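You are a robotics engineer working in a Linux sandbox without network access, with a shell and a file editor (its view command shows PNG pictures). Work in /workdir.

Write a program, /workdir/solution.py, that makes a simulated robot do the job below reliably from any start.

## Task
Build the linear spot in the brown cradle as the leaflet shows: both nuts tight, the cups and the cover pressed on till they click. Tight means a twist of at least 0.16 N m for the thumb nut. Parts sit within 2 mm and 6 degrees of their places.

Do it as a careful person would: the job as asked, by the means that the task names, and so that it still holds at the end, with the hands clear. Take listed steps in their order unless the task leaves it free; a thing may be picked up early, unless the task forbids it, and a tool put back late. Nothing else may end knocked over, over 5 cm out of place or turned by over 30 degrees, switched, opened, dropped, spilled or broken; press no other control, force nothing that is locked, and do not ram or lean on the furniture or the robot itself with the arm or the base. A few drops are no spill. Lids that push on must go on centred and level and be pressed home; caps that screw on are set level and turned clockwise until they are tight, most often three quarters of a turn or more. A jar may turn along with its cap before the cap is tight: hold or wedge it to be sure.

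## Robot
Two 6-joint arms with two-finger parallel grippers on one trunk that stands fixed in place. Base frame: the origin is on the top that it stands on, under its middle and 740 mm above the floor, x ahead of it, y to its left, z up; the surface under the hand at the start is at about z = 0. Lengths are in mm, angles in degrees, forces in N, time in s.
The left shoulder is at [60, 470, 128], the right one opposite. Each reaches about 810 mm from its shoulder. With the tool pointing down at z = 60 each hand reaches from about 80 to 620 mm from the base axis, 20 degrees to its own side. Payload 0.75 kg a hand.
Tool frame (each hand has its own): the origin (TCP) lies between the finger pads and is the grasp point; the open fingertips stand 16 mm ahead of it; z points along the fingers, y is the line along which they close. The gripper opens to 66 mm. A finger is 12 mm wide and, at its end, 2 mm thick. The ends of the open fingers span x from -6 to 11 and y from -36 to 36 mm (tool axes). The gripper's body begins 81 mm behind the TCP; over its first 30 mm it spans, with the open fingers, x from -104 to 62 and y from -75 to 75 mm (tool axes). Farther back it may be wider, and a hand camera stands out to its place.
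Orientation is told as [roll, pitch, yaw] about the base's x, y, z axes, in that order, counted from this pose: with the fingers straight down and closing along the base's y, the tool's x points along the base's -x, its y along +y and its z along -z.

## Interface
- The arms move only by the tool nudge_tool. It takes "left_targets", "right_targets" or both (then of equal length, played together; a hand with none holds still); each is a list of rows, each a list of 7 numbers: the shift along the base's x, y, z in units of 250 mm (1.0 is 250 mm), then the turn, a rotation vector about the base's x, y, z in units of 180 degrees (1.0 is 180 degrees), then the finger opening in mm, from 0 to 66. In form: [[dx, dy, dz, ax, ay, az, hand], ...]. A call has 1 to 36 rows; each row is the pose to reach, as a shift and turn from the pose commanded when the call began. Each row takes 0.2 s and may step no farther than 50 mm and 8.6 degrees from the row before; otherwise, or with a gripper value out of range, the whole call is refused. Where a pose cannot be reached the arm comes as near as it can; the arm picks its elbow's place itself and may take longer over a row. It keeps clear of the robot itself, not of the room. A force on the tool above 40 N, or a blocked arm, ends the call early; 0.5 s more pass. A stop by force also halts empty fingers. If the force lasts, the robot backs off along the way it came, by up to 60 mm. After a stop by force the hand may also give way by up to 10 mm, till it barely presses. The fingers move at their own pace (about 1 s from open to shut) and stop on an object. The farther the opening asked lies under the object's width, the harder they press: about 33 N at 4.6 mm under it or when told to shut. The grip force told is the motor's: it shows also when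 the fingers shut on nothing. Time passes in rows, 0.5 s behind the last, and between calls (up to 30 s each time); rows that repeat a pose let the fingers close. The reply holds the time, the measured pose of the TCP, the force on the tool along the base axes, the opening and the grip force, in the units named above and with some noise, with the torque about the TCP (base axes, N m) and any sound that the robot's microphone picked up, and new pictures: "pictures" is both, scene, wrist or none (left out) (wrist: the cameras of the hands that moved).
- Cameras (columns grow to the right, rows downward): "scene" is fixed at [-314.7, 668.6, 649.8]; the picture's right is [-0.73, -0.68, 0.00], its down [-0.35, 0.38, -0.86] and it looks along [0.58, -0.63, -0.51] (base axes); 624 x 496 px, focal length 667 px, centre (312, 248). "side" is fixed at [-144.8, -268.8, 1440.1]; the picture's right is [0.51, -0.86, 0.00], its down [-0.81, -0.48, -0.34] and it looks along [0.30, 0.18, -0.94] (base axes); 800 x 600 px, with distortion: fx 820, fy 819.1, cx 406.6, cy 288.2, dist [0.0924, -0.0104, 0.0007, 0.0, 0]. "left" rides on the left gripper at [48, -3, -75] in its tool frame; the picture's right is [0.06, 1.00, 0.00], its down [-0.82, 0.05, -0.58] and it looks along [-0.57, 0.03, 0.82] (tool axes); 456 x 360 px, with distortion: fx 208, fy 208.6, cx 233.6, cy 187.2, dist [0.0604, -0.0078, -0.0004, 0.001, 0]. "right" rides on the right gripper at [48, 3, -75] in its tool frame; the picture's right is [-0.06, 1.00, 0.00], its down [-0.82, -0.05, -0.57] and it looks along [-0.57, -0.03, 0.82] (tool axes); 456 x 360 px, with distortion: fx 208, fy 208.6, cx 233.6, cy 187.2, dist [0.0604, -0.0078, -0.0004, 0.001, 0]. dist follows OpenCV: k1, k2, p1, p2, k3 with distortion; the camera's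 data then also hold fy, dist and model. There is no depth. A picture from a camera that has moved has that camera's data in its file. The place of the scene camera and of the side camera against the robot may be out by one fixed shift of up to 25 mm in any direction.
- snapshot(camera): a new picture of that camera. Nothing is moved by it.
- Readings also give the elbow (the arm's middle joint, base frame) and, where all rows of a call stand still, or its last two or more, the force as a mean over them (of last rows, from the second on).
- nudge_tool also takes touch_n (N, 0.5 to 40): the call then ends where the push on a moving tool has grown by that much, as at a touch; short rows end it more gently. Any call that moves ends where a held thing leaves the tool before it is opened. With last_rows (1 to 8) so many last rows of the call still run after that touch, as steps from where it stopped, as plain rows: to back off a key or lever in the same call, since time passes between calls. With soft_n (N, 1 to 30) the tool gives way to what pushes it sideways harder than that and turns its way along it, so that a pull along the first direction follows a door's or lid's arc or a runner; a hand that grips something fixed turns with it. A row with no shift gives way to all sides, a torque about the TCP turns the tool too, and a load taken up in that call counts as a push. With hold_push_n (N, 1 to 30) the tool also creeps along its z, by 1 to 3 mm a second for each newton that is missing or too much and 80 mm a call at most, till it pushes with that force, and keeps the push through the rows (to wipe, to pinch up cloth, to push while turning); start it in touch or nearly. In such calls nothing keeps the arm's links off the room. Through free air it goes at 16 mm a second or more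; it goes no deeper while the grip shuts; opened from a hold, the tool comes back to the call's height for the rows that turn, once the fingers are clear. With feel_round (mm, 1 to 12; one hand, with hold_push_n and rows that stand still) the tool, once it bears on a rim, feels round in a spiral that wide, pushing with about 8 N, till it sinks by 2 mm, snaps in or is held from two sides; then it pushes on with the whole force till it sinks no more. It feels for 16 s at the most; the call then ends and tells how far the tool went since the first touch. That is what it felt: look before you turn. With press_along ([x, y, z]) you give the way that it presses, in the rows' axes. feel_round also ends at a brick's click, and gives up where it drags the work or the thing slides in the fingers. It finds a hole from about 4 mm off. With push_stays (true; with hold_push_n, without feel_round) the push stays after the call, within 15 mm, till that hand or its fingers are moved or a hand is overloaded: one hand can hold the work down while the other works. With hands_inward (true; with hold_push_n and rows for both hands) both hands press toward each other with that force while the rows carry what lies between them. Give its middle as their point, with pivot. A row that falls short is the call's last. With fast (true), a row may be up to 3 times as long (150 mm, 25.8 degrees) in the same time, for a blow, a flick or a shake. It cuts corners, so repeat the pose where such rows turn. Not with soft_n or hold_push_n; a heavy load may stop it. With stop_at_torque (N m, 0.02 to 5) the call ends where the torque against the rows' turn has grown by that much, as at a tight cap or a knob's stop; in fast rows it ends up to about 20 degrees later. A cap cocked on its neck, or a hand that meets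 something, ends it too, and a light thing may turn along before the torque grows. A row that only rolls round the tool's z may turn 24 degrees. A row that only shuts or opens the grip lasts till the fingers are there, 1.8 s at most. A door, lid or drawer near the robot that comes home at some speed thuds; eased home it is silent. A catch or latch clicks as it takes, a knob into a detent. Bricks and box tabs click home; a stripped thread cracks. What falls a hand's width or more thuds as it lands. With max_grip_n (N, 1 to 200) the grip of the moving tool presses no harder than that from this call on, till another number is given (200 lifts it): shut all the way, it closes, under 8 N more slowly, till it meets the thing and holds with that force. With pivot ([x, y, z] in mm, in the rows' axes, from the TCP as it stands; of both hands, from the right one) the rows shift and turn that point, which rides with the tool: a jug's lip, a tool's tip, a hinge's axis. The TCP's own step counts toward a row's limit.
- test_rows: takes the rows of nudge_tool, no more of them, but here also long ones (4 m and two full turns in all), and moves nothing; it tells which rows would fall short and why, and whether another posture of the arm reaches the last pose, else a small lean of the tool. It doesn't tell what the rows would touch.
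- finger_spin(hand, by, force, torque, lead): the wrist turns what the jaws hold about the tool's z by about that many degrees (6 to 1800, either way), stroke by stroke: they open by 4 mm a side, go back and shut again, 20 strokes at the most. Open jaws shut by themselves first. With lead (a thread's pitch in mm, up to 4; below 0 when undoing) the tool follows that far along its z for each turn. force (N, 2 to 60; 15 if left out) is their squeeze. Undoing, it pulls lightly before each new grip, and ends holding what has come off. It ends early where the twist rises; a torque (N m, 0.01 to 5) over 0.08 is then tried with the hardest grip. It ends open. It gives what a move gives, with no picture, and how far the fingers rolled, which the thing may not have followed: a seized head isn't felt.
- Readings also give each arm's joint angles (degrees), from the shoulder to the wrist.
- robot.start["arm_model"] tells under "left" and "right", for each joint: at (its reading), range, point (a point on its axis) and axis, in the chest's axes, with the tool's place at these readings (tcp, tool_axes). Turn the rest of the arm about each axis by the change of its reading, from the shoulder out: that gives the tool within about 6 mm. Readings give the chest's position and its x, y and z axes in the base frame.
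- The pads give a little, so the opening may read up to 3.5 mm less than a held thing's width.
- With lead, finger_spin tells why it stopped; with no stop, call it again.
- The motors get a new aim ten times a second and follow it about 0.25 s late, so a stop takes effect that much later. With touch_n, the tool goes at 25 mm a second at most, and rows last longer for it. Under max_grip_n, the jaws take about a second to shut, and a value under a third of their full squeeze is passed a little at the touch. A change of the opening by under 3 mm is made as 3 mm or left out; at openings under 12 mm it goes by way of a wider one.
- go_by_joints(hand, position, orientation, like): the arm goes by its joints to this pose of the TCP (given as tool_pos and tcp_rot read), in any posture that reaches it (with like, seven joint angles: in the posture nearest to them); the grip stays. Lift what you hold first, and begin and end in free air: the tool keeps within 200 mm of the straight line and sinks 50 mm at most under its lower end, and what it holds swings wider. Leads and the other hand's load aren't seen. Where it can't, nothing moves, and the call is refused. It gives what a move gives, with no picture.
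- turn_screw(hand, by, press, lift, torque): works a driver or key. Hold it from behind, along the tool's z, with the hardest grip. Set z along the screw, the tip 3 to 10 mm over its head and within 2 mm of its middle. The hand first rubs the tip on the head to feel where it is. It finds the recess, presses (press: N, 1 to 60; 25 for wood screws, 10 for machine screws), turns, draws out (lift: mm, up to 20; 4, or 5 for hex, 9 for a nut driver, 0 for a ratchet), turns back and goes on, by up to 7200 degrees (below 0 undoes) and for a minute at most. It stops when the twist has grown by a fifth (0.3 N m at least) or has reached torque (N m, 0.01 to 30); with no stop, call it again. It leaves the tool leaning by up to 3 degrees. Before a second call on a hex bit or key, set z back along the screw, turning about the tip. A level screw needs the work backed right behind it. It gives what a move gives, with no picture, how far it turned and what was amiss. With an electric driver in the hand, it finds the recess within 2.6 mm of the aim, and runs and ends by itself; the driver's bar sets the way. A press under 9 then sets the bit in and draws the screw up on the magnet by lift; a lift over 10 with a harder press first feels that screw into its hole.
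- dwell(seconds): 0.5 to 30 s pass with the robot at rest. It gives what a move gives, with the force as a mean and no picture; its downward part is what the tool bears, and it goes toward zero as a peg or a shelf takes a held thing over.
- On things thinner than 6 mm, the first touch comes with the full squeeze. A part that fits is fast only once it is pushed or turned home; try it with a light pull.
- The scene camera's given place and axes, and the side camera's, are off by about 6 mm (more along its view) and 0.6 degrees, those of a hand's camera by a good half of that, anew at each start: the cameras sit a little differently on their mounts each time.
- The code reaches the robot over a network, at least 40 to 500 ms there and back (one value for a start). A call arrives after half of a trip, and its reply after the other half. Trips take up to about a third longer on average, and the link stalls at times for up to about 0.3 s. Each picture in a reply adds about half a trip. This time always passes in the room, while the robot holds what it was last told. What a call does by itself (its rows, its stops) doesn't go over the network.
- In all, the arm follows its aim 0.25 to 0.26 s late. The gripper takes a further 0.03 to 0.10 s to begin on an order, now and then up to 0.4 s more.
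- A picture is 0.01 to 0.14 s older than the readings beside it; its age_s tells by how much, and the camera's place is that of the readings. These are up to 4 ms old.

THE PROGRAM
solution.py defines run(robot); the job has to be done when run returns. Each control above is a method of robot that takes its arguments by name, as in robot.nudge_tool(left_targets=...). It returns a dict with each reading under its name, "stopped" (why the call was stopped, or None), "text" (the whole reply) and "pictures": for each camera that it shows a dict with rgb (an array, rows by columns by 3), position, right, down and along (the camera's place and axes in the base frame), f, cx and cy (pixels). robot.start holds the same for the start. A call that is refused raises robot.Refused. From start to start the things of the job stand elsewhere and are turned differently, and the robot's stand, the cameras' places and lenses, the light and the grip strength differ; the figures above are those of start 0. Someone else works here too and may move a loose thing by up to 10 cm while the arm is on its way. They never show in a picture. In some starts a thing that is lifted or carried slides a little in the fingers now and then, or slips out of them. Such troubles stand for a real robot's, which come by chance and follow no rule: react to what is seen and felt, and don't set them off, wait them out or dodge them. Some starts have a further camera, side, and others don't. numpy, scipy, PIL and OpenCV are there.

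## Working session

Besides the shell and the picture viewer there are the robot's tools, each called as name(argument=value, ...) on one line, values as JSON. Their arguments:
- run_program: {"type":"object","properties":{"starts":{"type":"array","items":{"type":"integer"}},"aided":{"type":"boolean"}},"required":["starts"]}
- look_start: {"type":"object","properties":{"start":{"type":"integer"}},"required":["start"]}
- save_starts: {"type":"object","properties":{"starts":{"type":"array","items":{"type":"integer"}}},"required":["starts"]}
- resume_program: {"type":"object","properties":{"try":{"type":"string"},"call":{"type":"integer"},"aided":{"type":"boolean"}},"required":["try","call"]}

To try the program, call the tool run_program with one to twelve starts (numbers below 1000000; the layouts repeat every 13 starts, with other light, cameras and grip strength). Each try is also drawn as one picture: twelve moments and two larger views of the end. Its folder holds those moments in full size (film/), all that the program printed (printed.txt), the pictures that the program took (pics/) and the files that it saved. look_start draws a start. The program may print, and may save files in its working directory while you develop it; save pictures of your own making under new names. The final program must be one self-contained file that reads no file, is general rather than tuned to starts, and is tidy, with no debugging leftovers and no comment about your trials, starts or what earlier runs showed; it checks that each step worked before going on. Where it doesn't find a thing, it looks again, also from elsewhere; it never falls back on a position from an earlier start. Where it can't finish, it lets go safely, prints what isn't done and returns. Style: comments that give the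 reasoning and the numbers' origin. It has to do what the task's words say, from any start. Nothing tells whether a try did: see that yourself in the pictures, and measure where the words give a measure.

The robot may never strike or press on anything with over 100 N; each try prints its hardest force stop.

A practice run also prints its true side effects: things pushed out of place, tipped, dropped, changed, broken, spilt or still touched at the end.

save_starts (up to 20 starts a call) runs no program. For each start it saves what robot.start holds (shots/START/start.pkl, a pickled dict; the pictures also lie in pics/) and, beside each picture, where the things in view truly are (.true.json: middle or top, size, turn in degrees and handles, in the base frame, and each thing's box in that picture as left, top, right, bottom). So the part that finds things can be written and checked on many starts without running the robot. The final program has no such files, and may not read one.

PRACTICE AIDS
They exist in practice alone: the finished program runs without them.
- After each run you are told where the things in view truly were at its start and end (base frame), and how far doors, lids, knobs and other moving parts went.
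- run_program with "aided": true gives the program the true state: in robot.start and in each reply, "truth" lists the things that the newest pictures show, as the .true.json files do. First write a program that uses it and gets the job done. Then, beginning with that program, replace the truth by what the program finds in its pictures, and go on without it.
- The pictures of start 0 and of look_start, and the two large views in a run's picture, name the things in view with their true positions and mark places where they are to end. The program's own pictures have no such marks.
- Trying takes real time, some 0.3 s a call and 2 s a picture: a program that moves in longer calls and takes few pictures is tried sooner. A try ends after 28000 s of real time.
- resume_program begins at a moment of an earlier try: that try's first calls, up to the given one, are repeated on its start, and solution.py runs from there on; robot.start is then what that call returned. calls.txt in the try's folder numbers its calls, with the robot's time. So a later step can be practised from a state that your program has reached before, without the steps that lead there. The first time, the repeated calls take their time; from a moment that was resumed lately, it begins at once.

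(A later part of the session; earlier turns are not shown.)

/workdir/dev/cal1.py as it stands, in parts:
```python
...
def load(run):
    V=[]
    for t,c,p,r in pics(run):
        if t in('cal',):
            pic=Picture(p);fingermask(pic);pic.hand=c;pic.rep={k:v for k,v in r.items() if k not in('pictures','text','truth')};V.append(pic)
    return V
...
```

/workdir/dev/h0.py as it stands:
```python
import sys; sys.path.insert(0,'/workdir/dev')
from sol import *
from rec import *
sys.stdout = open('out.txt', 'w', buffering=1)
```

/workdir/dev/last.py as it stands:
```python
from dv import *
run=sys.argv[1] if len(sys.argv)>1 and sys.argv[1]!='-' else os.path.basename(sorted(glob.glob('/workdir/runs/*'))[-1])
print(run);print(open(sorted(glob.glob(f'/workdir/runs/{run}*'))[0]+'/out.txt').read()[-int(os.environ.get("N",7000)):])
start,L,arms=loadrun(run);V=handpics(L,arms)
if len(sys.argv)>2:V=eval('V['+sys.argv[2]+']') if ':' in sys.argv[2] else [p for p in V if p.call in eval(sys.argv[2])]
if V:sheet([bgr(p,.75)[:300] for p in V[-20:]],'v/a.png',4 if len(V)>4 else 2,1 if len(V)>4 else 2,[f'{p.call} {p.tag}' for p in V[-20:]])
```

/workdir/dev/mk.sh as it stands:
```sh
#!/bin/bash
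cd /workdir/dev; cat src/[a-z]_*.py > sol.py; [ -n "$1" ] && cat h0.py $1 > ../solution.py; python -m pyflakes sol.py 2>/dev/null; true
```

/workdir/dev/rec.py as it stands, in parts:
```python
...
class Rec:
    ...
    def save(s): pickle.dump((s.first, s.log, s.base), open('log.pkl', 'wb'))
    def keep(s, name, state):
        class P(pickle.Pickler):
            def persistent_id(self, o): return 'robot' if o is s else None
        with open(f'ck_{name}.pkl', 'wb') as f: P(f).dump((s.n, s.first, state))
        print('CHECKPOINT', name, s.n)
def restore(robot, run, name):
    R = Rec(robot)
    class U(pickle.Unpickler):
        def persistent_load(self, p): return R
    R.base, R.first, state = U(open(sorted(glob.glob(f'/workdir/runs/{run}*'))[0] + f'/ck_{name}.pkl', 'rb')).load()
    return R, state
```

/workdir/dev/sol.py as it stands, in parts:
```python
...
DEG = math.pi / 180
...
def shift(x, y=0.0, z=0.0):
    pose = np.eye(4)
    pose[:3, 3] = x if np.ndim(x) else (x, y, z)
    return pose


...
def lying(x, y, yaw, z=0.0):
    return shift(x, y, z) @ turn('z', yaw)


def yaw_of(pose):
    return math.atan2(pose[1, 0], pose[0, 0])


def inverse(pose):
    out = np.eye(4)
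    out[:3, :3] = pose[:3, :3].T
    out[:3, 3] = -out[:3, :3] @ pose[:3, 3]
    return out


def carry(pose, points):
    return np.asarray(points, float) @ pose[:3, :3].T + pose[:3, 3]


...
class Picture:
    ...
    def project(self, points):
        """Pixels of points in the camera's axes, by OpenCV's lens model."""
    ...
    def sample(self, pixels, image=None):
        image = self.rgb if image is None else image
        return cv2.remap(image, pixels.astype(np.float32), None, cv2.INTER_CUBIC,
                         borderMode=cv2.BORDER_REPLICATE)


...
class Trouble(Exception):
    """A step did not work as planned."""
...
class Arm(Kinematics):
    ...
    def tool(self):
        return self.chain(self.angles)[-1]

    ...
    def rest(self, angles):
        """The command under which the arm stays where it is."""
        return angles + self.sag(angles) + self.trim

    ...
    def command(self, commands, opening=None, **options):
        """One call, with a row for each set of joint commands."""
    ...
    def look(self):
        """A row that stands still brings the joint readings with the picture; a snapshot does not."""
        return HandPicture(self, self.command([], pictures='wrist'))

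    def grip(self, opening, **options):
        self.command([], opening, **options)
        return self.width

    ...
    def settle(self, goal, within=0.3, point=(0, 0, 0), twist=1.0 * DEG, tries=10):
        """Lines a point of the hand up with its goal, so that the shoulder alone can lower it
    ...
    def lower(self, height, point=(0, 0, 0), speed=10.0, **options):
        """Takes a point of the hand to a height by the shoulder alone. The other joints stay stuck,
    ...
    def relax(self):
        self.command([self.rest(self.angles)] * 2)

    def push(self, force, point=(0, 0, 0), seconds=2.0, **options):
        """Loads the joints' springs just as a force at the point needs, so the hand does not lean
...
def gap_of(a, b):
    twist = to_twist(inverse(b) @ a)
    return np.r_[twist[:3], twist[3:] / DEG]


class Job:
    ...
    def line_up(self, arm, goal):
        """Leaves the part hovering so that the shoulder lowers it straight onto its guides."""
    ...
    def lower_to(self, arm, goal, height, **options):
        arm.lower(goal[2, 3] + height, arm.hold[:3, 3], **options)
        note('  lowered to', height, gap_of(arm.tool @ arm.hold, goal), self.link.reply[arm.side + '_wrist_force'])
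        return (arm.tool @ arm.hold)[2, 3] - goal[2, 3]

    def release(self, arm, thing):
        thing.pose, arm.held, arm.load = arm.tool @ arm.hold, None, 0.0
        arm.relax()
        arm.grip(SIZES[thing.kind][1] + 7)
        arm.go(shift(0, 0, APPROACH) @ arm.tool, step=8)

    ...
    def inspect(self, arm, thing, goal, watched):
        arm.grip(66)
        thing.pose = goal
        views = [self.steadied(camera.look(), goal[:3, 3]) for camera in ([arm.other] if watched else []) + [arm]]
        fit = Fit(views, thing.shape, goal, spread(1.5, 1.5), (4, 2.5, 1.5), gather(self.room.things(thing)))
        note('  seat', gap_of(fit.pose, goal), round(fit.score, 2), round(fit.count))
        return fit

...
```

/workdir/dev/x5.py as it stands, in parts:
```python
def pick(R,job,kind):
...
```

View /workdir/dev/v/a.png

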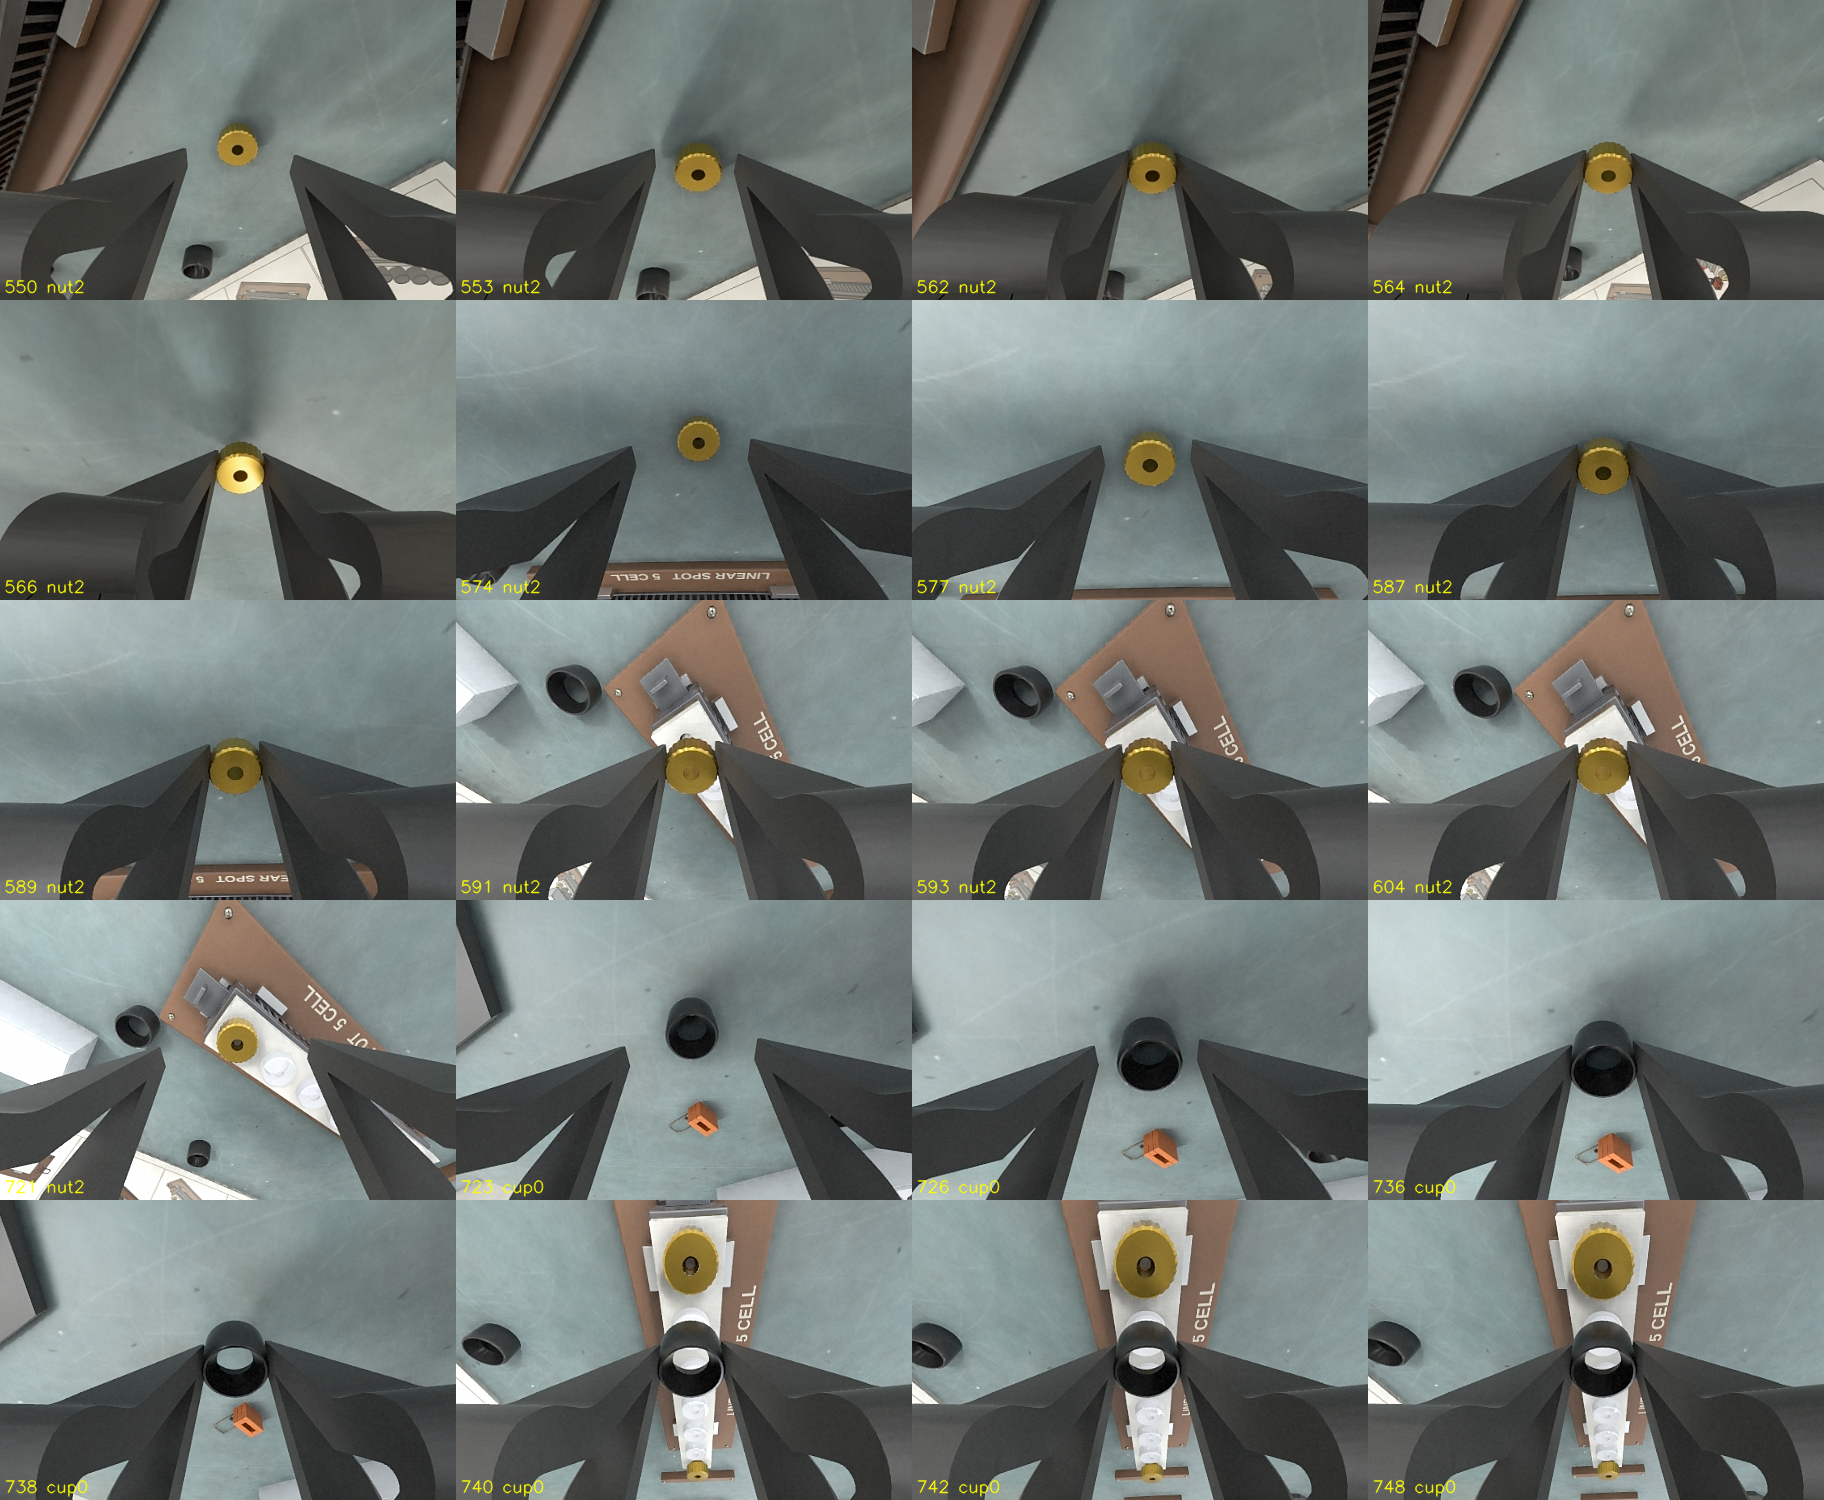

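```bash
cd /workdir/dev; python last.py - "-4:" >/dev/null; python - <<'EOF'
import pickle,numpy as np
first,L,base=pickle.load(open('/workdir/runs/020_start0/log.pkl','rb'))
for i,(tag,name,kw,r,dt) in enumerate(L):
  if base+i+1>=748:print(base+i+1,r['t'],len(kw.get('right_targets',[])),r['right_tool_pos'],r['right_tcp_rot'],r['right_wrist_force'],r['right_wrist_torque'],r['right_grip_width'],r.get('heard'))
EOF
```

```text
748 1762.9 1 [330.3, -75.4, 92.2] [0.6, -12.9, 92.0] [-0.1, -0.7, -0.7] [0.04, -0.06, -0.02] 27.1 None
749 1764.5 4 [330.9, -75.0, 87.5] [0.7, -12.6, 91.9] [-1.2, 0.3, 0.6] [-0.05, 0.05, -0.04] 27.1 None
750 1765.8 4 [331.0, -75.1, 81.9] [0.9, -12.1, 91.7] [0.2, 0.7, 1.1] [0.0, 0.05, 0.04] 27.1 None
751 1767.2 4 [330.7, -73.5, 78.2] [1.1, -12.0, 91.6] [-1.2, -0.8, 3.1] [0.09, -0.11, -0.01] 27.1 None
752 1769.4 8 [330.9, -73.4, 78.2] [1.1, -12.0, 91.7] [-0.7, 0.5, 3.2] [0.03, -0.08, -0.01] 27.1 None
753 1770.4 2 [330.8, -73.3, 78.3] [1.1, -12.0, 91.6] [-1.5, -1.6, 0.9] [0.04, -0.11, 0.06] 27.1 None
754 1772.6 8 [330.7, -73.5, 77.6] [1.0, -11.9, 91.7] [0.8, 1.1, 7.9] [0.02, -0.12, -0.03] 27.1 None
755 1773.6 2 [330.9, -73.4, 78.1] [1.0, -12.0, 91.6] [0.2, 1.2, 2.8] [-0.08, -0.04, 0.01] 27.1 None
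756 1775.8 8 [330.6, -73.6, 77.3] [0.9, -11.9, 91.6] [1.4, 4.6, 13.0] [-0.01, -0.08, 0.01] 27.1 None
757 1776.8 2 [330.7, -73.2, 78.3] [0.9, -12.1, 91.6] [1.4, 2.8, 2.6] [-0.06, -0.02, 0.07] 27.1 None
758 1779.0 8 [330.6, -73.2, 76.2] [0.8, -12.0, 91.7] [3.4, 4.7, 15.6] [-0.06, -0.1, -0.01] 27.1 snap
759 1780.0 2 [330.6, -73.2, 76.3] [0.7, -12.0, 91.6] [-1.2, -1.3, 0.9] [-0.06, -0.16, 0.04] 27.1 None
760 1782.1 8 [330.4, -73.2, 75.9] [0.5, -11.8, 91.7] [2.4, 5.1, 22.7] [-0.04, 0.01, 0.05] 27.1 None
761 1783.1 2 [330.5, -73.2, 76.2] [0.5, -11.8, 91.7] [0.8, -0.5, -0.4] [-0.01, -0.04, 0.07] 27.1 None
762 1785.3 8 [330.3, -73.1, 75.7] [0.4, -11.7, 91.7] [3.1, 3.9, 25.0] [0.02, 0.01, 0.03] 27.1 None
763 1786.3 2 [330.3, -73.1, 75.8] [0.4, -11.7, 91.7] [3.6, 5.0, 0.7] [-0.15, 0.0, 0.08] 27.1 None
764 1787.1 1 [330.3, -73.1, 75.8] [0.3, -11.8, 91.7] [2.5, 4.0, 0.2] [-0.12, -0.02, 0.1] 27.1 None
765 1787.9 0 [330.3, -73.1, 75.8] [0.3, -11.8, 91.7] [2.5, 3.7, 0.2] [-0.1, -0.02, 0.08] 27.1 None
766 1788.9 2 [330.3, -73.2, 75.9] [0.3, -11.8, 91.7] [1.3, 2.8, -2.7] [-0.08, -0.06, 0.13] 27.1 None
767 1789.9 1 [330.2, -73.2, 75.9] [0.4, -11.8, 91.5] [1.7, 1.9, -0.7] [0.0, -0.02, 0.09] 35.0 None
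768 1791.9 7 [329.9, -73.6, 105.6] [0.4, -11.8, 91.3] [0.8, 1.7, -0.1] [-0.03, 0.02, -0.03] 35.0 None
769 1793.1 1 [329.6, -73.7, 105.6] [0.5, -11.8, 91.3] [-0.6, -0.2, -1.1] [0.01, -0.03, 0.0] 66.0 None
770 1793.9 1 [329.6, -73.7, 105.7] [0.5, -11.8, 91.3] [-0.7, -1.4, -0.7] [0.0, -0.05, 0.0] 66.0 None
```

View /workdir/dev/v/a.png

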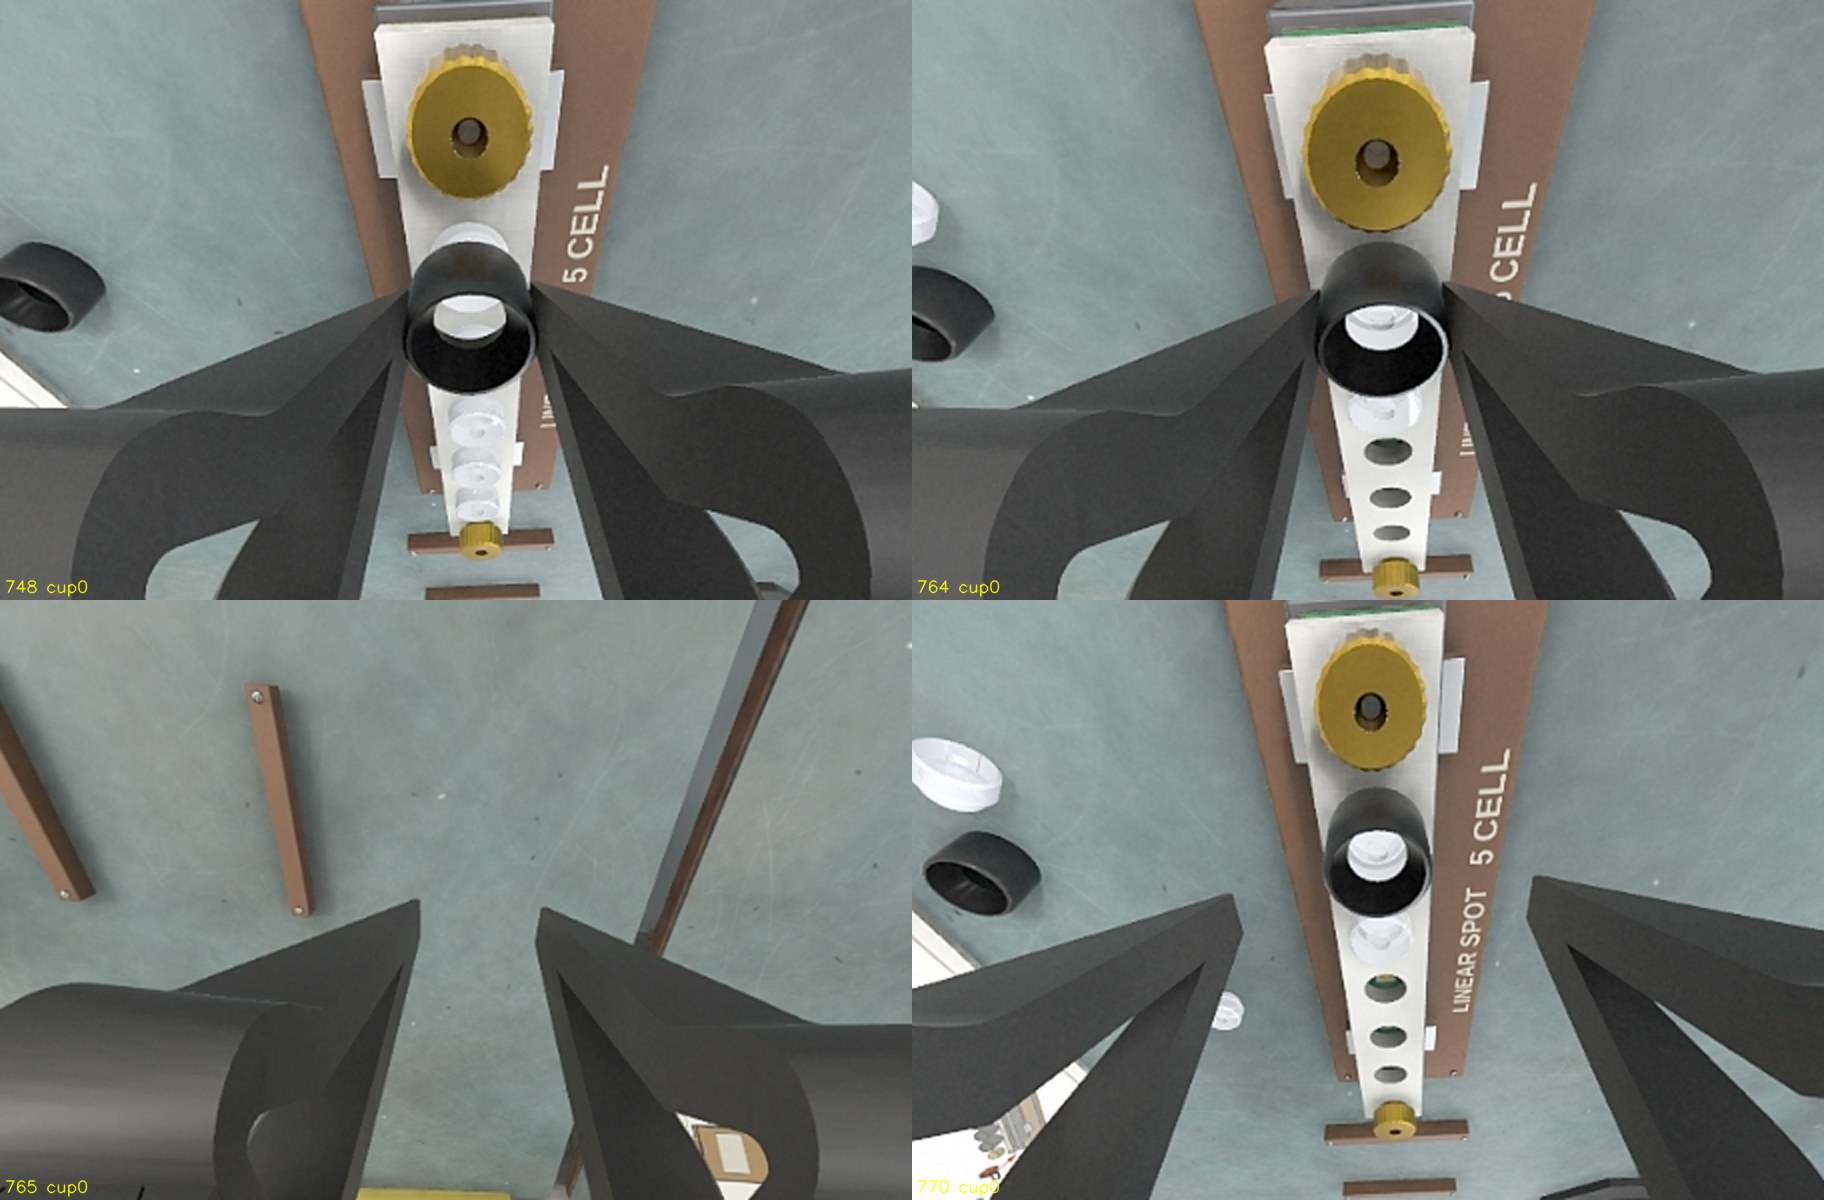

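```bash
cd /workdir/dev; cat > x6.py <<'EOF'
def run(robot):
  R,(job,arm,goal,w)=restore(robot,'020_start0','cup0_on')
  try:
    arm.look()
    for F in (5,10,15,20,25,30):
      R.tag=f'F{F}'
      r=arm.push((0,0,-F),arm.hold[:3,3],1,pictures='wrist');print(F,r[arm.side+'_wrist_force'],gap_of(arm.tool@arm.hold,goal),arm.width);arm.command([arm.rest(arm.angles)]*2,pictures='wrist')
  except Exception: print(traceback.format_exc())
  finally:R.save()
EOF
./mk.sh x6.py
```

```text
(no output)
```

resume_program(try="020_start0", call=751)

```text
start 0: the program ran to its end; ended at 1788 s after 13 calls; force stops 0; side effects: ls cup3 is still touched; picture: runs/021_start0/film.png
truly, at the start (base frame, mm): heat sink middle [77.0, 219.0, 27.0], turned 77.0 degrees; copper bar middle [220.0, 327.0, 2.0], turned -98.0 degrees; led strip middle [362.0, 295.0, 15.0], turned -90.0 degrees; lens carrier middle [450.0, 237.0, 4.0], turned 155.0 degrees; spring clip middle [563.0, -363.0, 8.0], turned 99.0 degrees; spring clip middle [292.0, -386.0, 8.0], turned -79.0 degrees; cell lens middle [113.0, -3.0, 8.0], turned -161.0 degrees; cell lens middle [256.0, -12.0, 8.0], turned -151.0 degrees; cell lens middle [467.0, -465.0, 8.0], turned 14.0 degrees; cell lens middle [462.0, 24.0, 8.0], turned -163.0 degrees; thumb nut middle [268.0, 160.0, 7.0], turned 98.0 degrees; thumb nut middle [434.0, 72.0, 7.0], turned 114.0 degrees; glare cup middle [491.0, -43.0, 10.0], turned -69.0 degrees; glare cup middle [385.0, -164.0, 10.0], turned -94.0 degrees; glare cup middle [219.0, -342.0, 10.0], turned 174.0 degrees; glare cup middle [325.0, -279.0, 10.0], turned 169.0 degrees
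truly, at the end (base frame, mm): heat sink middle [330.0, -10.0, 37.0], turned 90.0 degrees; copper bar middle [331.0, -11.0, 42.0], turned -90.0 degrees; led strip middle [331.0, -11.0, 45.0], turned -90.0 degrees; lens carrier middle [331.0, -10.0, 50.0], turned 90.0 degrees; spring clip middle [563.0, -363.0, 8.0], turned 99.0 degrees; spring clip middle [292.0, -386.0, 8.0], turned -79.0 degrees; cell lens middle [473.0, -80.0, 11.0], turned 137.0 degrees; cell lens middle [331.0, -74.0, 55.0], turned 167.0 degrees; cell lens middle [426.0, 50.0, 8.0], turned 65.0 degrees; cell lens middle [331.0, -42.0, 55.0], turned -62.0 degrees; cell lens middle [475.0, 29.0, 8.0], turned -137.0 degrees; thumb nut middle [330.0, 88.0, 61.0], turned 135.0 degrees; thumb nut middle [330.0, -108.0, 61.0], turned 87.0 degrees; glare cup middle [491.0, -43.0, 10.0], turned -69.0 degrees; glare cup middle [385.0, -164.0, 10.0], turned -94.0 degrees; glare cup middle [331.0, -74.0, 64.0], turned -69.0 degrees
```

```bash
cd /workdir/dev; python last.py; python -c "
import cv2;im=cv2.imread('v/a.png');cv2.imwrite('v/a.png',cv2.resize(im,None,fx=.6,fy=.6,interpolation=cv2.INTER_AREA))"
```

```text
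021_start0
5 [1.0, 0.5, 4.1] [ 2.14 -0.77  0.09 -0.02  0.35 -0.14] 27.1
10 [1.1, 3.0, 8.6] [ 1.97 -0.52 -0.2  -0.08  0.43 -0.05] 27.1
15 [-0.6, 0.8, 12.7] [ 2.1  -0.77 -0.69 -0.19  0.38 -0.07] 27.1
  # 759 {'heard': 'snap'}
20 [2.1, 4.6, 16.5] [ 2.43 -0.57 -1.88 -0.28  0.5   0.05] 27.1
25 [0.4, 2.4, 21.5] [ 2.4  -0.47 -2.06 -0.53  0.53  0.11] 27.1
30 [4.1, 5.1, 25.7] [ 2.1  -0.41 -3.38 -0.69  0.63  0.06] 27.1
```

View /workdir/dev/v/a.png

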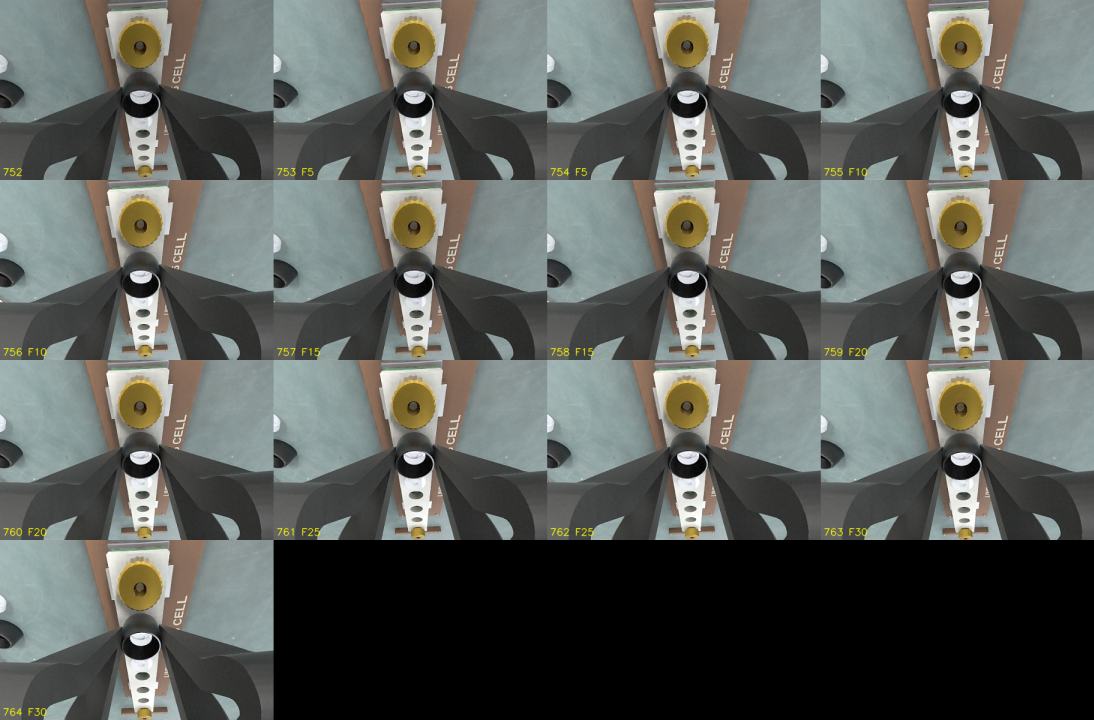

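```bash
cd /workdir/dev; cat > x6.py <<'EOF'
def run(robot):
  R,(job,arm,goal,w)=restore(robot,'020_start0','cup0_hover')
  try:
    for h in (9,4,-1.5):
      R.tag=f'h{h}'
      job.lower_to(arm,goal,h,pictures='wrist')
    arm.look()
  except Exception: print(traceback.format_exc())
  finally:R.save()
EOF
./mk.sh x6.py
```

```text
(no output)
```

resume_program(try="020_start0", call=748)

```text
start 0: the program ran to its end; ended at 1768 s after 4 calls; force stops 0; side effects: ls cup3 is still touched; picture: runs/022_start0/film.png
truly, at the start (base frame, mm): heat sink middle [77.0, 219.0, 27.0], turned 77.0 degrees; copper bar middle [220.0, 327.0, 2.0], turned -98.0 degrees; led strip middle [362.0, 295.0, 15.0], turned -90.0 degrees; lens carrier middle [450.0, 237.0, 4.0], turned 155.0 degrees; spring clip middle [563.0, -363.0, 8.0], turned 99.0 degrees; spring clip middle [292.0, -386.0, 8.0], turned -79.0 degrees; cell lens middle [113.0, -3.0, 8.0], turned -161.0 degrees; cell lens middle [256.0, -12.0, 8.0], turned -151.0 degrees; cell lens middle [467.0, -465.0, 8.0], turned 14.0 degrees; cell lens middle [462.0, 24.0, 8.0], turned -163.0 degrees; thumb nut middle [268.0, 160.0, 7.0], turned 98.0 degrees; thumb nut middle [434.0, 72.0, 7.0], turned 114.0 degrees; glare cup middle [491.0, -43.0, 10.0], turned -69.0 degrees; glare cup middle [385.0, -164.0, 10.0], turned -94.0 degrees; glare cup middle [219.0, -342.0, 10.0], turned 174.0 degrees; glare cup middle [325.0, -279.0, 10.0], turned 169.0 degrees
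truly, at the end (base frame, mm): heat sink middle [330.0, -11.0, 37.0], turned 90.0 degrees; copper bar middle [330.0, -11.0, 42.0], turned -90.0 degrees; led strip middle [330.0, -11.0, 45.0], turned -90.0 degrees; lens carrier middle [330.0, -11.0, 50.0], turned 90.0 degrees; spring clip middle [563.0, -363.0, 8.0], turned 99.0 degrees; spring clip middle [292.0, -386.0, 8.0], turned -79.0 degrees; cell lens middle [330.0, -11.0, 55.0], turned 118.0 degrees; cell lens middle [330.0, -76.0, 55.0], turned 165.0 degrees; cell lens middle [331.0, 52.0, 55.0], turned 60.0 degrees; cell lens middle [330.0, -43.0, 55.0], turned -68.0 degrees; cell lens middle [331.0, 21.0, 55.0], turned 149.0 degrees; thumb nut middle [330.0, 87.0, 61.0], turned 134.0 degrees; thumb nut middle [330.0, -109.0, 61.0], turned 86.0 degrees; glare cup middle [491.0, -43.0, 10.0], turned -69.0 degrees; glare cup middle [385.0, -164.0, 10.0], turned -94.0 degrees; glare cup middle [330.0, -76.0, 65.0], turned -68.0 degrees
```

```bash
cd /workdir/dev; python last.py; python -c "
import cv2;im=cv2.imread('v/a.png');cv2.imwrite('v/a.png',cv2.resize(im,None,fx=.5,fy=.5,interpolation=cv2.INTER_AREA))"
```

```text
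022_start0
  lowered to 9 [-0.13  0.12  7.46 -0.    0.09  0.07] [-0.9, -0.9, 0.5]
  lowered to 4 [-0.64  0.46  2.21  0.34  0.58  0.07] [-1.5, -0.8, -0.3]
  lowered to -1.5 [ 0.1   0.53  0.38  0.45  0.58 -0.22] [-0.9, -2.0, 3.9]
```

View /workdir/dev/v/a.png

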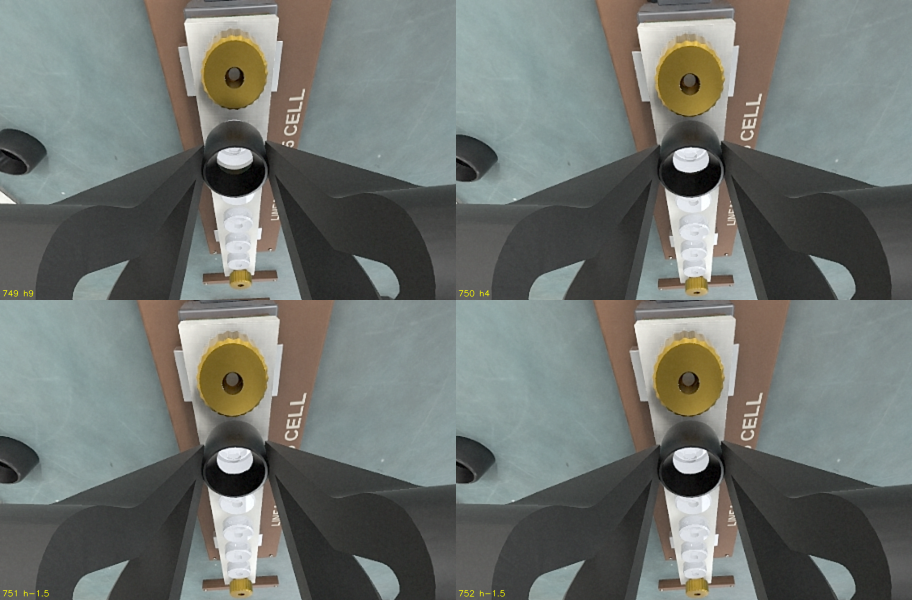

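```bash
cd /workdir/dev; cat > x6.py <<'EOF'
def run(robot):
  R,(job,arm,goal,w)=restore(robot,'020_start0','cup0_hover')
  rng=np.random.default_rng(1)
  def lenses():
    p=arm.look();return [round(float(p.sample(p.project(carry(inverse(p.pose)@t.pose,[[(0,0,6)]])))[0,0].mean())) for t in job.room.built if t.kind=='lens']
  try:
    for k in range(24):
      R.tag=f'k{k}';off=np.r_[rng.uniform(-1.2,1.2,2),0]
      G=shift(off)@shift(0,0,9)@goal@inverse(arm.hold)
      arm.settle(G,.4,arm.hold[:3,3],3*DEG,5);o=[]
      for h in (9,4,-1.5):
        arm.lower(goal[2,3]+h,arm.hold[:3,3]);o.append(np.round((arm.tool@arm.hold)[:3,3]-goal[:3,3],1))
      print(k,off[:2],*o,job.link.reply['right_wrist_force'][2],lenses())
      arm.lower(goal[2,3]+14,arm.hold[:3,3]);arm.relax()
  except Exception: print(traceback.format_exc())
  finally:R.save()
EOF
./mk.sh x6.py
```

```text
(no output)
```

resume_program(try="020_start0", call=748)

```text
start 0: the program ran to its end; ended at 2445 s after 265 calls; force stops 0; side effects: ls cup3 is still touched; picture: runs/023_start0/film.png
truly, at the start (base frame, mm): heat sink middle [77.0, 219.0, 27.0], turned 77.0 degrees; copper bar middle [220.0, 327.0, 2.0], turned -98.0 degrees; led strip middle [362.0, 295.0, 15.0], turned -90.0 degrees; lens carrier middle [450.0, 237.0, 4.0], turned 155.0 degrees; spring clip middle [563.0, -363.0, 8.0], turned 99.0 degrees; spring clip middle [292.0, -386.0, 8.0], turned -79.0 degrees; cell lens middle [113.0, -3.0, 8.0], turned -161.0 degrees; cell lens middle [256.0, -12.0, 8.0], turned -151.0 degrees; cell lens middle [467.0, -465.0, 8.0], turned 14.0 degrees; cell lens middle [462.0, 24.0, 8.0], turned -163.0 degrees; thumb nut middle [268.0, 160.0, 7.0], turned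 98.0 degrees; thumb nut middle [434.0, 72.0, 7.0], turned 114.0 degrees; glare cup middle [491.0, -43.0, 10.0], turned -69.0 degrees; glare cup middle [385.0, -164.0, 10.0], turned -94.0 degrees; glare cup middle [219.0, -342.0, 10.0], turned 174.0 degrees; glare cup middle [325.0, -279.0, 10.0], turned 169.0 degrees
truly, at the end (base frame, mm):
```

```bash
cd /workdir/dev; python last.py
```

```text
023_start0
  # 752 {'heard': 'thud'}
0 [0.03 1.08] [1.3 0.3 8.4] [ 0.7 -0.4  2.5] [0.3 0.4 0.9] 4.3 [37, 6, 138, 46, 221]
1 [-0.85  1.08] [-1.5  2.8  9.1] [-1.3  3.1  9. ] [-1.1  4.6  7.8] 9.8 [38, 7, 88, 52, 227]
2 [-0.45 -0.18] [-1.2  0.1  8.1] [-1.   0.3  7.8] [0.8 1.7 7.8] 10.7 [29, 7, 94, 59, 242]
3 [ 0.79 -0.22] [-0.1 -0.1  6.7] [-0.6 -0.1  3.1] [-0.2  0.5  0. ] 3.0 [40, 8, 108, 52, 230]
4 [ 0.12 -1.13] [-1.9 -0.2  7.1] [-1.4 -0.   3.6] [-1.   0.7  0.2] 2.9 [40, 9, 143, 52, 234]
5 [0.61 0.09] [1.1 0.2 8.1] [1.  0.1 3.1] [0.2 1.  0.2] 3.7 [38, 9, 110, 53, 239]
6 [-0.41  0.69] [-0.7  1.   7.9] [-0.6  0.5  2. ] [-0.4  0.8 -0.2] 3.9 [35, 7, 78, 49, 206]
7 [-0.47 -0.11] [-0.7 -0.4  7.2] [-0.9 -1.   2.9] [-0.6 -0.   0.5] 2.6 [45, 9, 77, 57, 231]
8 [-0.88 -0.23] [-1.4 -0.2  7.4] [-1.6 -1.   2.8] [-1.1  0.   0.1] 3.6 [27, 7, 86, 59, 225]
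9 [-0.71 -0.57] [-1.7 -0.5  6.7] [-2.3 -0.3  3. ] [-1.3  0.2 -0. ] 2.9 [33, 8, 95, 55, 228]
10 [ 0.6  -0.53] [ 1.5 -0.2  8.6] [0.9 0.1 4.5] [ 0.1  0.4 -0.2] 4.5 [44, 8, 83, 53, 229]
11 [-0.04  1.15] [1.  1.9 9.7] [0.8 1.5 3.6] [0.7 1.6 0.4] 3.7 [31, 7, 105, 44, 209]
12 [1.11 0.54] [0.6 0.4 7.4] [0.6 0.8 2.4] [ 0.3  1.7 -0. ] 5.1 [37, 9, 138, 54, 237]
13 [ 0.1  -0.54] [ 0.5 -0.9  6.9] [ 1.  -0.4  4.7] [ 0.2  0.3 -0.2] 4.4 [34, 6, 88, 50, 223]
14 [-0.81  1.13] [-2.1  1.9  8.6] [-1.8  2.   8.4] [-1.4  3.3  7.4] 10.8 [29, 7, 88, 45, 218]
15 [ 0.04 -0.92] [-0.3 -0.7  7.7] [0.4 0.1 7.3] [ 0.3  0.7 -0.3] 3.0 [37, 8, 64, 51, 225]
16 [0.3  0.66] [0.5 0.3 7. ] [ 0.4 -0.3  2.5] [-0.   0.6 -0.1] 3.0 [41, 8, 122, 54, 241]
17 [0.27 1.  ] [0.1 1.7 7.4] [-0.2  0.9  2.5] [ 0.   0.9 -0.4] 3.5 [38, 8, 85, 51, 227]
18 [-1.1   0.07] [-0.6 -0.5  7.4] [-0.2 -0.6  3.4] [-0.1  0.5 -0.3] 2.8 [42, 9, 90, 55, 234]
19 [-0.1  -1.05] [-0.4 -1.5  6.9] [-0.2 -0.9  5.8] [-0.3  0.3  0.1] 1.7 [40, 8, 74, 50, 218]
20 [0.34 0.85] [ 0.2 -0.3  6.4] [ 0.1 -0.7  3.6] [-0.3  0.  -0.2] 3.4 [44, 9, 107, 58, 245]
21 [ 0.22 -0.58] [ 0.2 -0.9  8.1] [ 0.3 -1.   5.1] [-0.3 -0.2  0. ] 2.4 [44, 10, 83, 52, 230]
22 [0.82 0.02] [ 0.6 -0.5  7.9] [ 0.8 -0.6  3.7] [-0.1  0.4  0.1] 2.8 [35, 6, 93, 46, 210]
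23 [0.03 0.61] [1.2 0.9 9.1] [-0.  -0.5  2.2] [-0.1 -0.1  0.1] 4.1 [42, 8, 91, 57, 237]
```

```bash
cd /workdir/dev; python - <<'EOF'
import pickle,numpy as np
first,L,base=pickle.load(open('/workdir/runs/023_start0/log.pkl','rb'))
for i,(tag,name,kw,r,dt) in enumerate(L[:10]):
  print(base+i+1,r['t'],len(kw.get('right_targets',[])),r['right_tool_pos'],r['right_tcp_rot'],r['right_wrist_force'],r['right_wrist_torque'],r['right_grip_width'],r.get('heard'))
EOF
python last.py - "0:24:8" > /dev/null;python -c "
import cv2;im=cv2.imread('v/a.png');cv2.imwrite('v/a.png',cv2.resize(im,None,fx=.6,fy=.6,interpolation=cv2.INTER_AREA))"
```

```text
749 1769.8 31 [330.7, -74.2, 93.2] [0.5, -13.1, 92.0] [1.2, 1.7, -0.5] [-0.07, -0.01, -0.01] 27.1 None
750 1771.3 5 [331.3, -75.4, 86.3] [0.8, -12.4, 91.5] [-2.5, -0.7, 0.1] [0.03, 0.05, 0.04] 27.1 None
751 1772.7 4 [330.8, -75.8, 80.4] [1.2, -11.8, 91.2] [-2.2, -1.3, 0.4] [0.05, 0.01, -0.02] 27.1 None
752 1774.1 4 [330.4, -74.9, 78.8] [1.3, -11.7, 91.3] [-1.5, -2.4, 4.3] [-0.06, 0.05, 0.02] 27.1 thud
753 1774.9 1 [330.5, -74.9, 78.8] [1.3, -11.7, 91.3] [-1.3, -2.3, 3.9] [-0.08, 0.06, 0.03] 27.1 None
754 1777.1 8 [331.1, -73.8, 91.9] [0.3, -12.9, 91.5] [1.2, 3.7, -1.9] [0.01, -0.02, 0.0] 27.1 None
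755 1778.1 2 [330.9, -73.7, 91.9] [0.3, -12.9, 91.4] [0.0, 0.2, -1.1] [-0.01, -0.03, -0.02] 27.1 None
756 1784.9 31 [329.8, -75.4, 90.0] [0.6, -12.5, 91.1] [0.1, -0.2, -1.2] [0.0, 0.01, -0.03] 27.1 None
757 1791.7 31 [330.6, -74.8, 90.7] [0.3, -12.7, 91.2] [0.5, 0.3, -0.6] [0.08, -0.06, -0.02] 27.1 None
758 1798.5 31 [329.4, -75.0, 90.6] [0.6, -12.4, 90.8] [-2.6, -2.5, -1.8] [0.0, -0.06, 0.0] 27.1 None
```

View /workdir/dev/v/a.png

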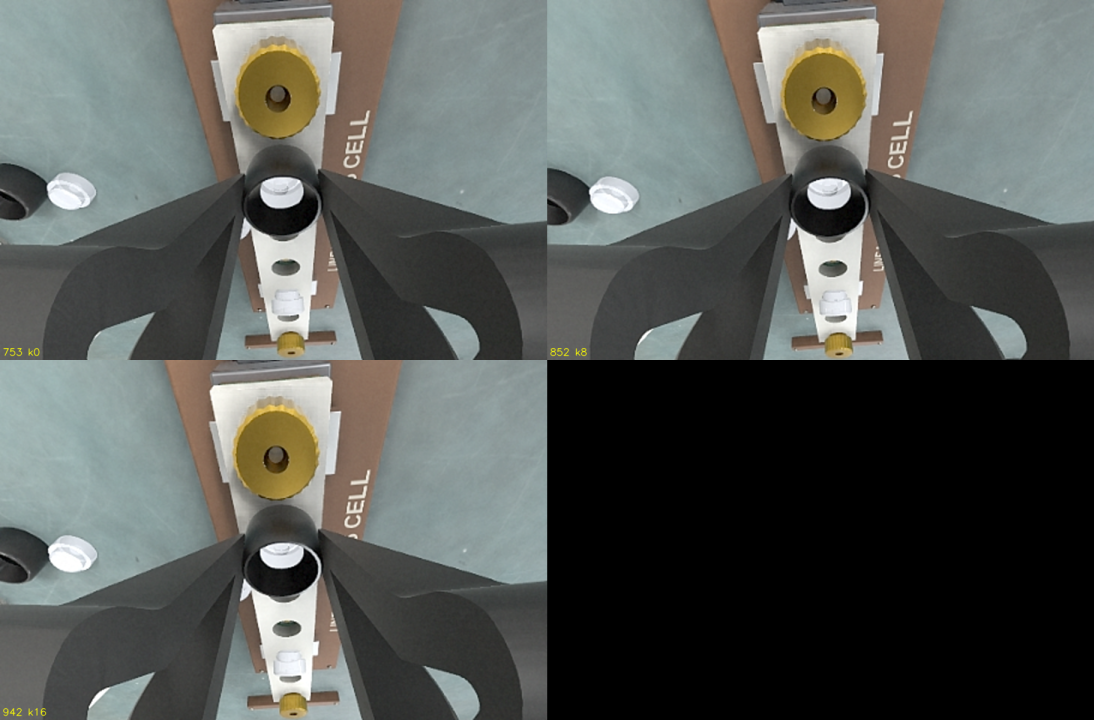

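```bash
cd /workdir/dev; sed -n '1,/^def one/p' x5.py | head -n -1 > x7.py; cat >> x7.py <<'EOF'
def finish(R,job,arm,goal,w,name):
      thing=arm.held
      h=job.lower_to(arm,goal,9);h=job.lower_to(arm,goal,5)
      if h>7: print('BLOCKED');arm.look();arm.other.look();raise Trouble('blocked')
      arm.relax();arm.grip(34);arm.look();arm.lower(goal[2,3]+2,arm.hold[:3,3]);arm.relax();arm.grip(0)
      for F in (10,14,18,22,26,30):
          r=arm.push((0,0,-F),arm.hold[:3,3],1);print(F,r[arm.side+'_wrist_force'],gap_of(arm.tool@arm.hold,goal),arm.width);arm.relax()
          if r.get('heard'):break
      job.release(arm,thing);f=job.inspect(arm,thing,goal,w);thing.pose=lying(*f.pose[:2,3],yaw_of(f.pose),goal[2,3]);job.room.loose.remove(thing);job.room.built.append(thing)
      R.keep(name,job)
import time
def run(robot):
  R,(job,arm,goal,w)=restore(robot,'020_start0','cup0_hover')
  try:
    finish(R,job,arm,goal,w,'cup0')
    for k in range(1,5):
      R.tag=name=f'cup{k}';thing,goal,arm=pick(R,job,'cup');w=job.line_up(arm,goal);R.keep(name+'_hover',(job,arm,goal,w));finish(R,job,arm,goal,w,name)
  except Exception: print(traceback.format_exc())
  finally:R.save()
EOF
./mk.sh x7.py
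```

```text
(no output)
```

resume_program(try="020_start0", call=748)

```text
start 0: the program ran to its end; ended at 2237 s after 231 calls; force stops 0; side effects: ls cup1 is still touched; ls cup5 is still touched; picture: runs/024_start0/film.png
truly, at the start (base frame, mm): heat sink middle [77.0, 219.0, 27.0], turned 77.0 degrees; copper bar middle [220.0, 327.0, 2.0], turned -98.0 degrees; led strip middle [362.0, 295.0, 15.0], turned -90.0 degrees; lens carrier middle [450.0, 237.0, 4.0], turned 155.0 degrees; spring clip middle [563.0, -363.0, 8.0], turned 99.0 degrees; spring clip middle [292.0, -386.0, 8.0], turned -79.0 degrees; cell lens middle [113.0, -3.0, 8.0], turned -161.0 degrees; cell lens middle [256.0, -12.0, 8.0], turned -151.0 degrees; cell lens middle [467.0, -465.0, 8.0], turned 14.0 degrees; cell lens middle [462.0, 24.0, 8.0], turned -163.0 degrees; thumb nut middle [268.0, 160.0, 7.0], turned 98.0 degrees; thumb nut middle [434.0, 72.0, 7.0], turned 114.0 degrees; glare cup middle [491.0, -43.0, 10.0], turned -69.0 degrees; glare cup middle [385.0, -164.0, 10.0], turned -94.0 degrees; glare cup middle [219.0, -342.0, 10.0], turned 174.0 degrees; glare cup middle [325.0, -279.0, 10.0], turned 169.0 degrees
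truly, at the end (base frame, mm): heat sink middle [330.0, -11.0, 37.0], turned 90.0 degrees; copper bar middle [330.0, -11.0, 42.0], turned -90.0 degrees; led strip middle [330.0, -11.0, 45.0], turned -90.0 degrees; lens carrier middle [331.0, -11.0, 50.0], turned 90.0 degrees; spring clip middle [563.0, -363.0, 8.0], turned 99.0 degrees; spring clip middle [292.0, -386.0, 8.0], turned -79.0 degrees; cell lens middle [331.0, -11.0, 55.0], turned 129.0 degrees; cell lens middle [330.0, 52.0, 55.0], turned 56.0 degrees; cell lens middle [331.0, 20.0, 55.0], turned 153.0 degrees; thumb nut middle [330.0, 87.0, 61.0], turned 134.0 degrees; thumb nut middle [330.0, -109.0, 61.0], turned 86.0 degrees; glare cup middle [331.0, 53.0, 64.0], turned -35.0 degrees; glare cup middle [331.0, -11.0, 64.0], turned 32.0 degrees; glare cup middle [330.0, -75.0, 64.0], turned -61.0 degrees; glare cup middle [330.0, -43.0, 64.0], turned -73.0 degrees; glare cup middle [331.0, 21.0, 64.0], turned 45.0 degrees
```

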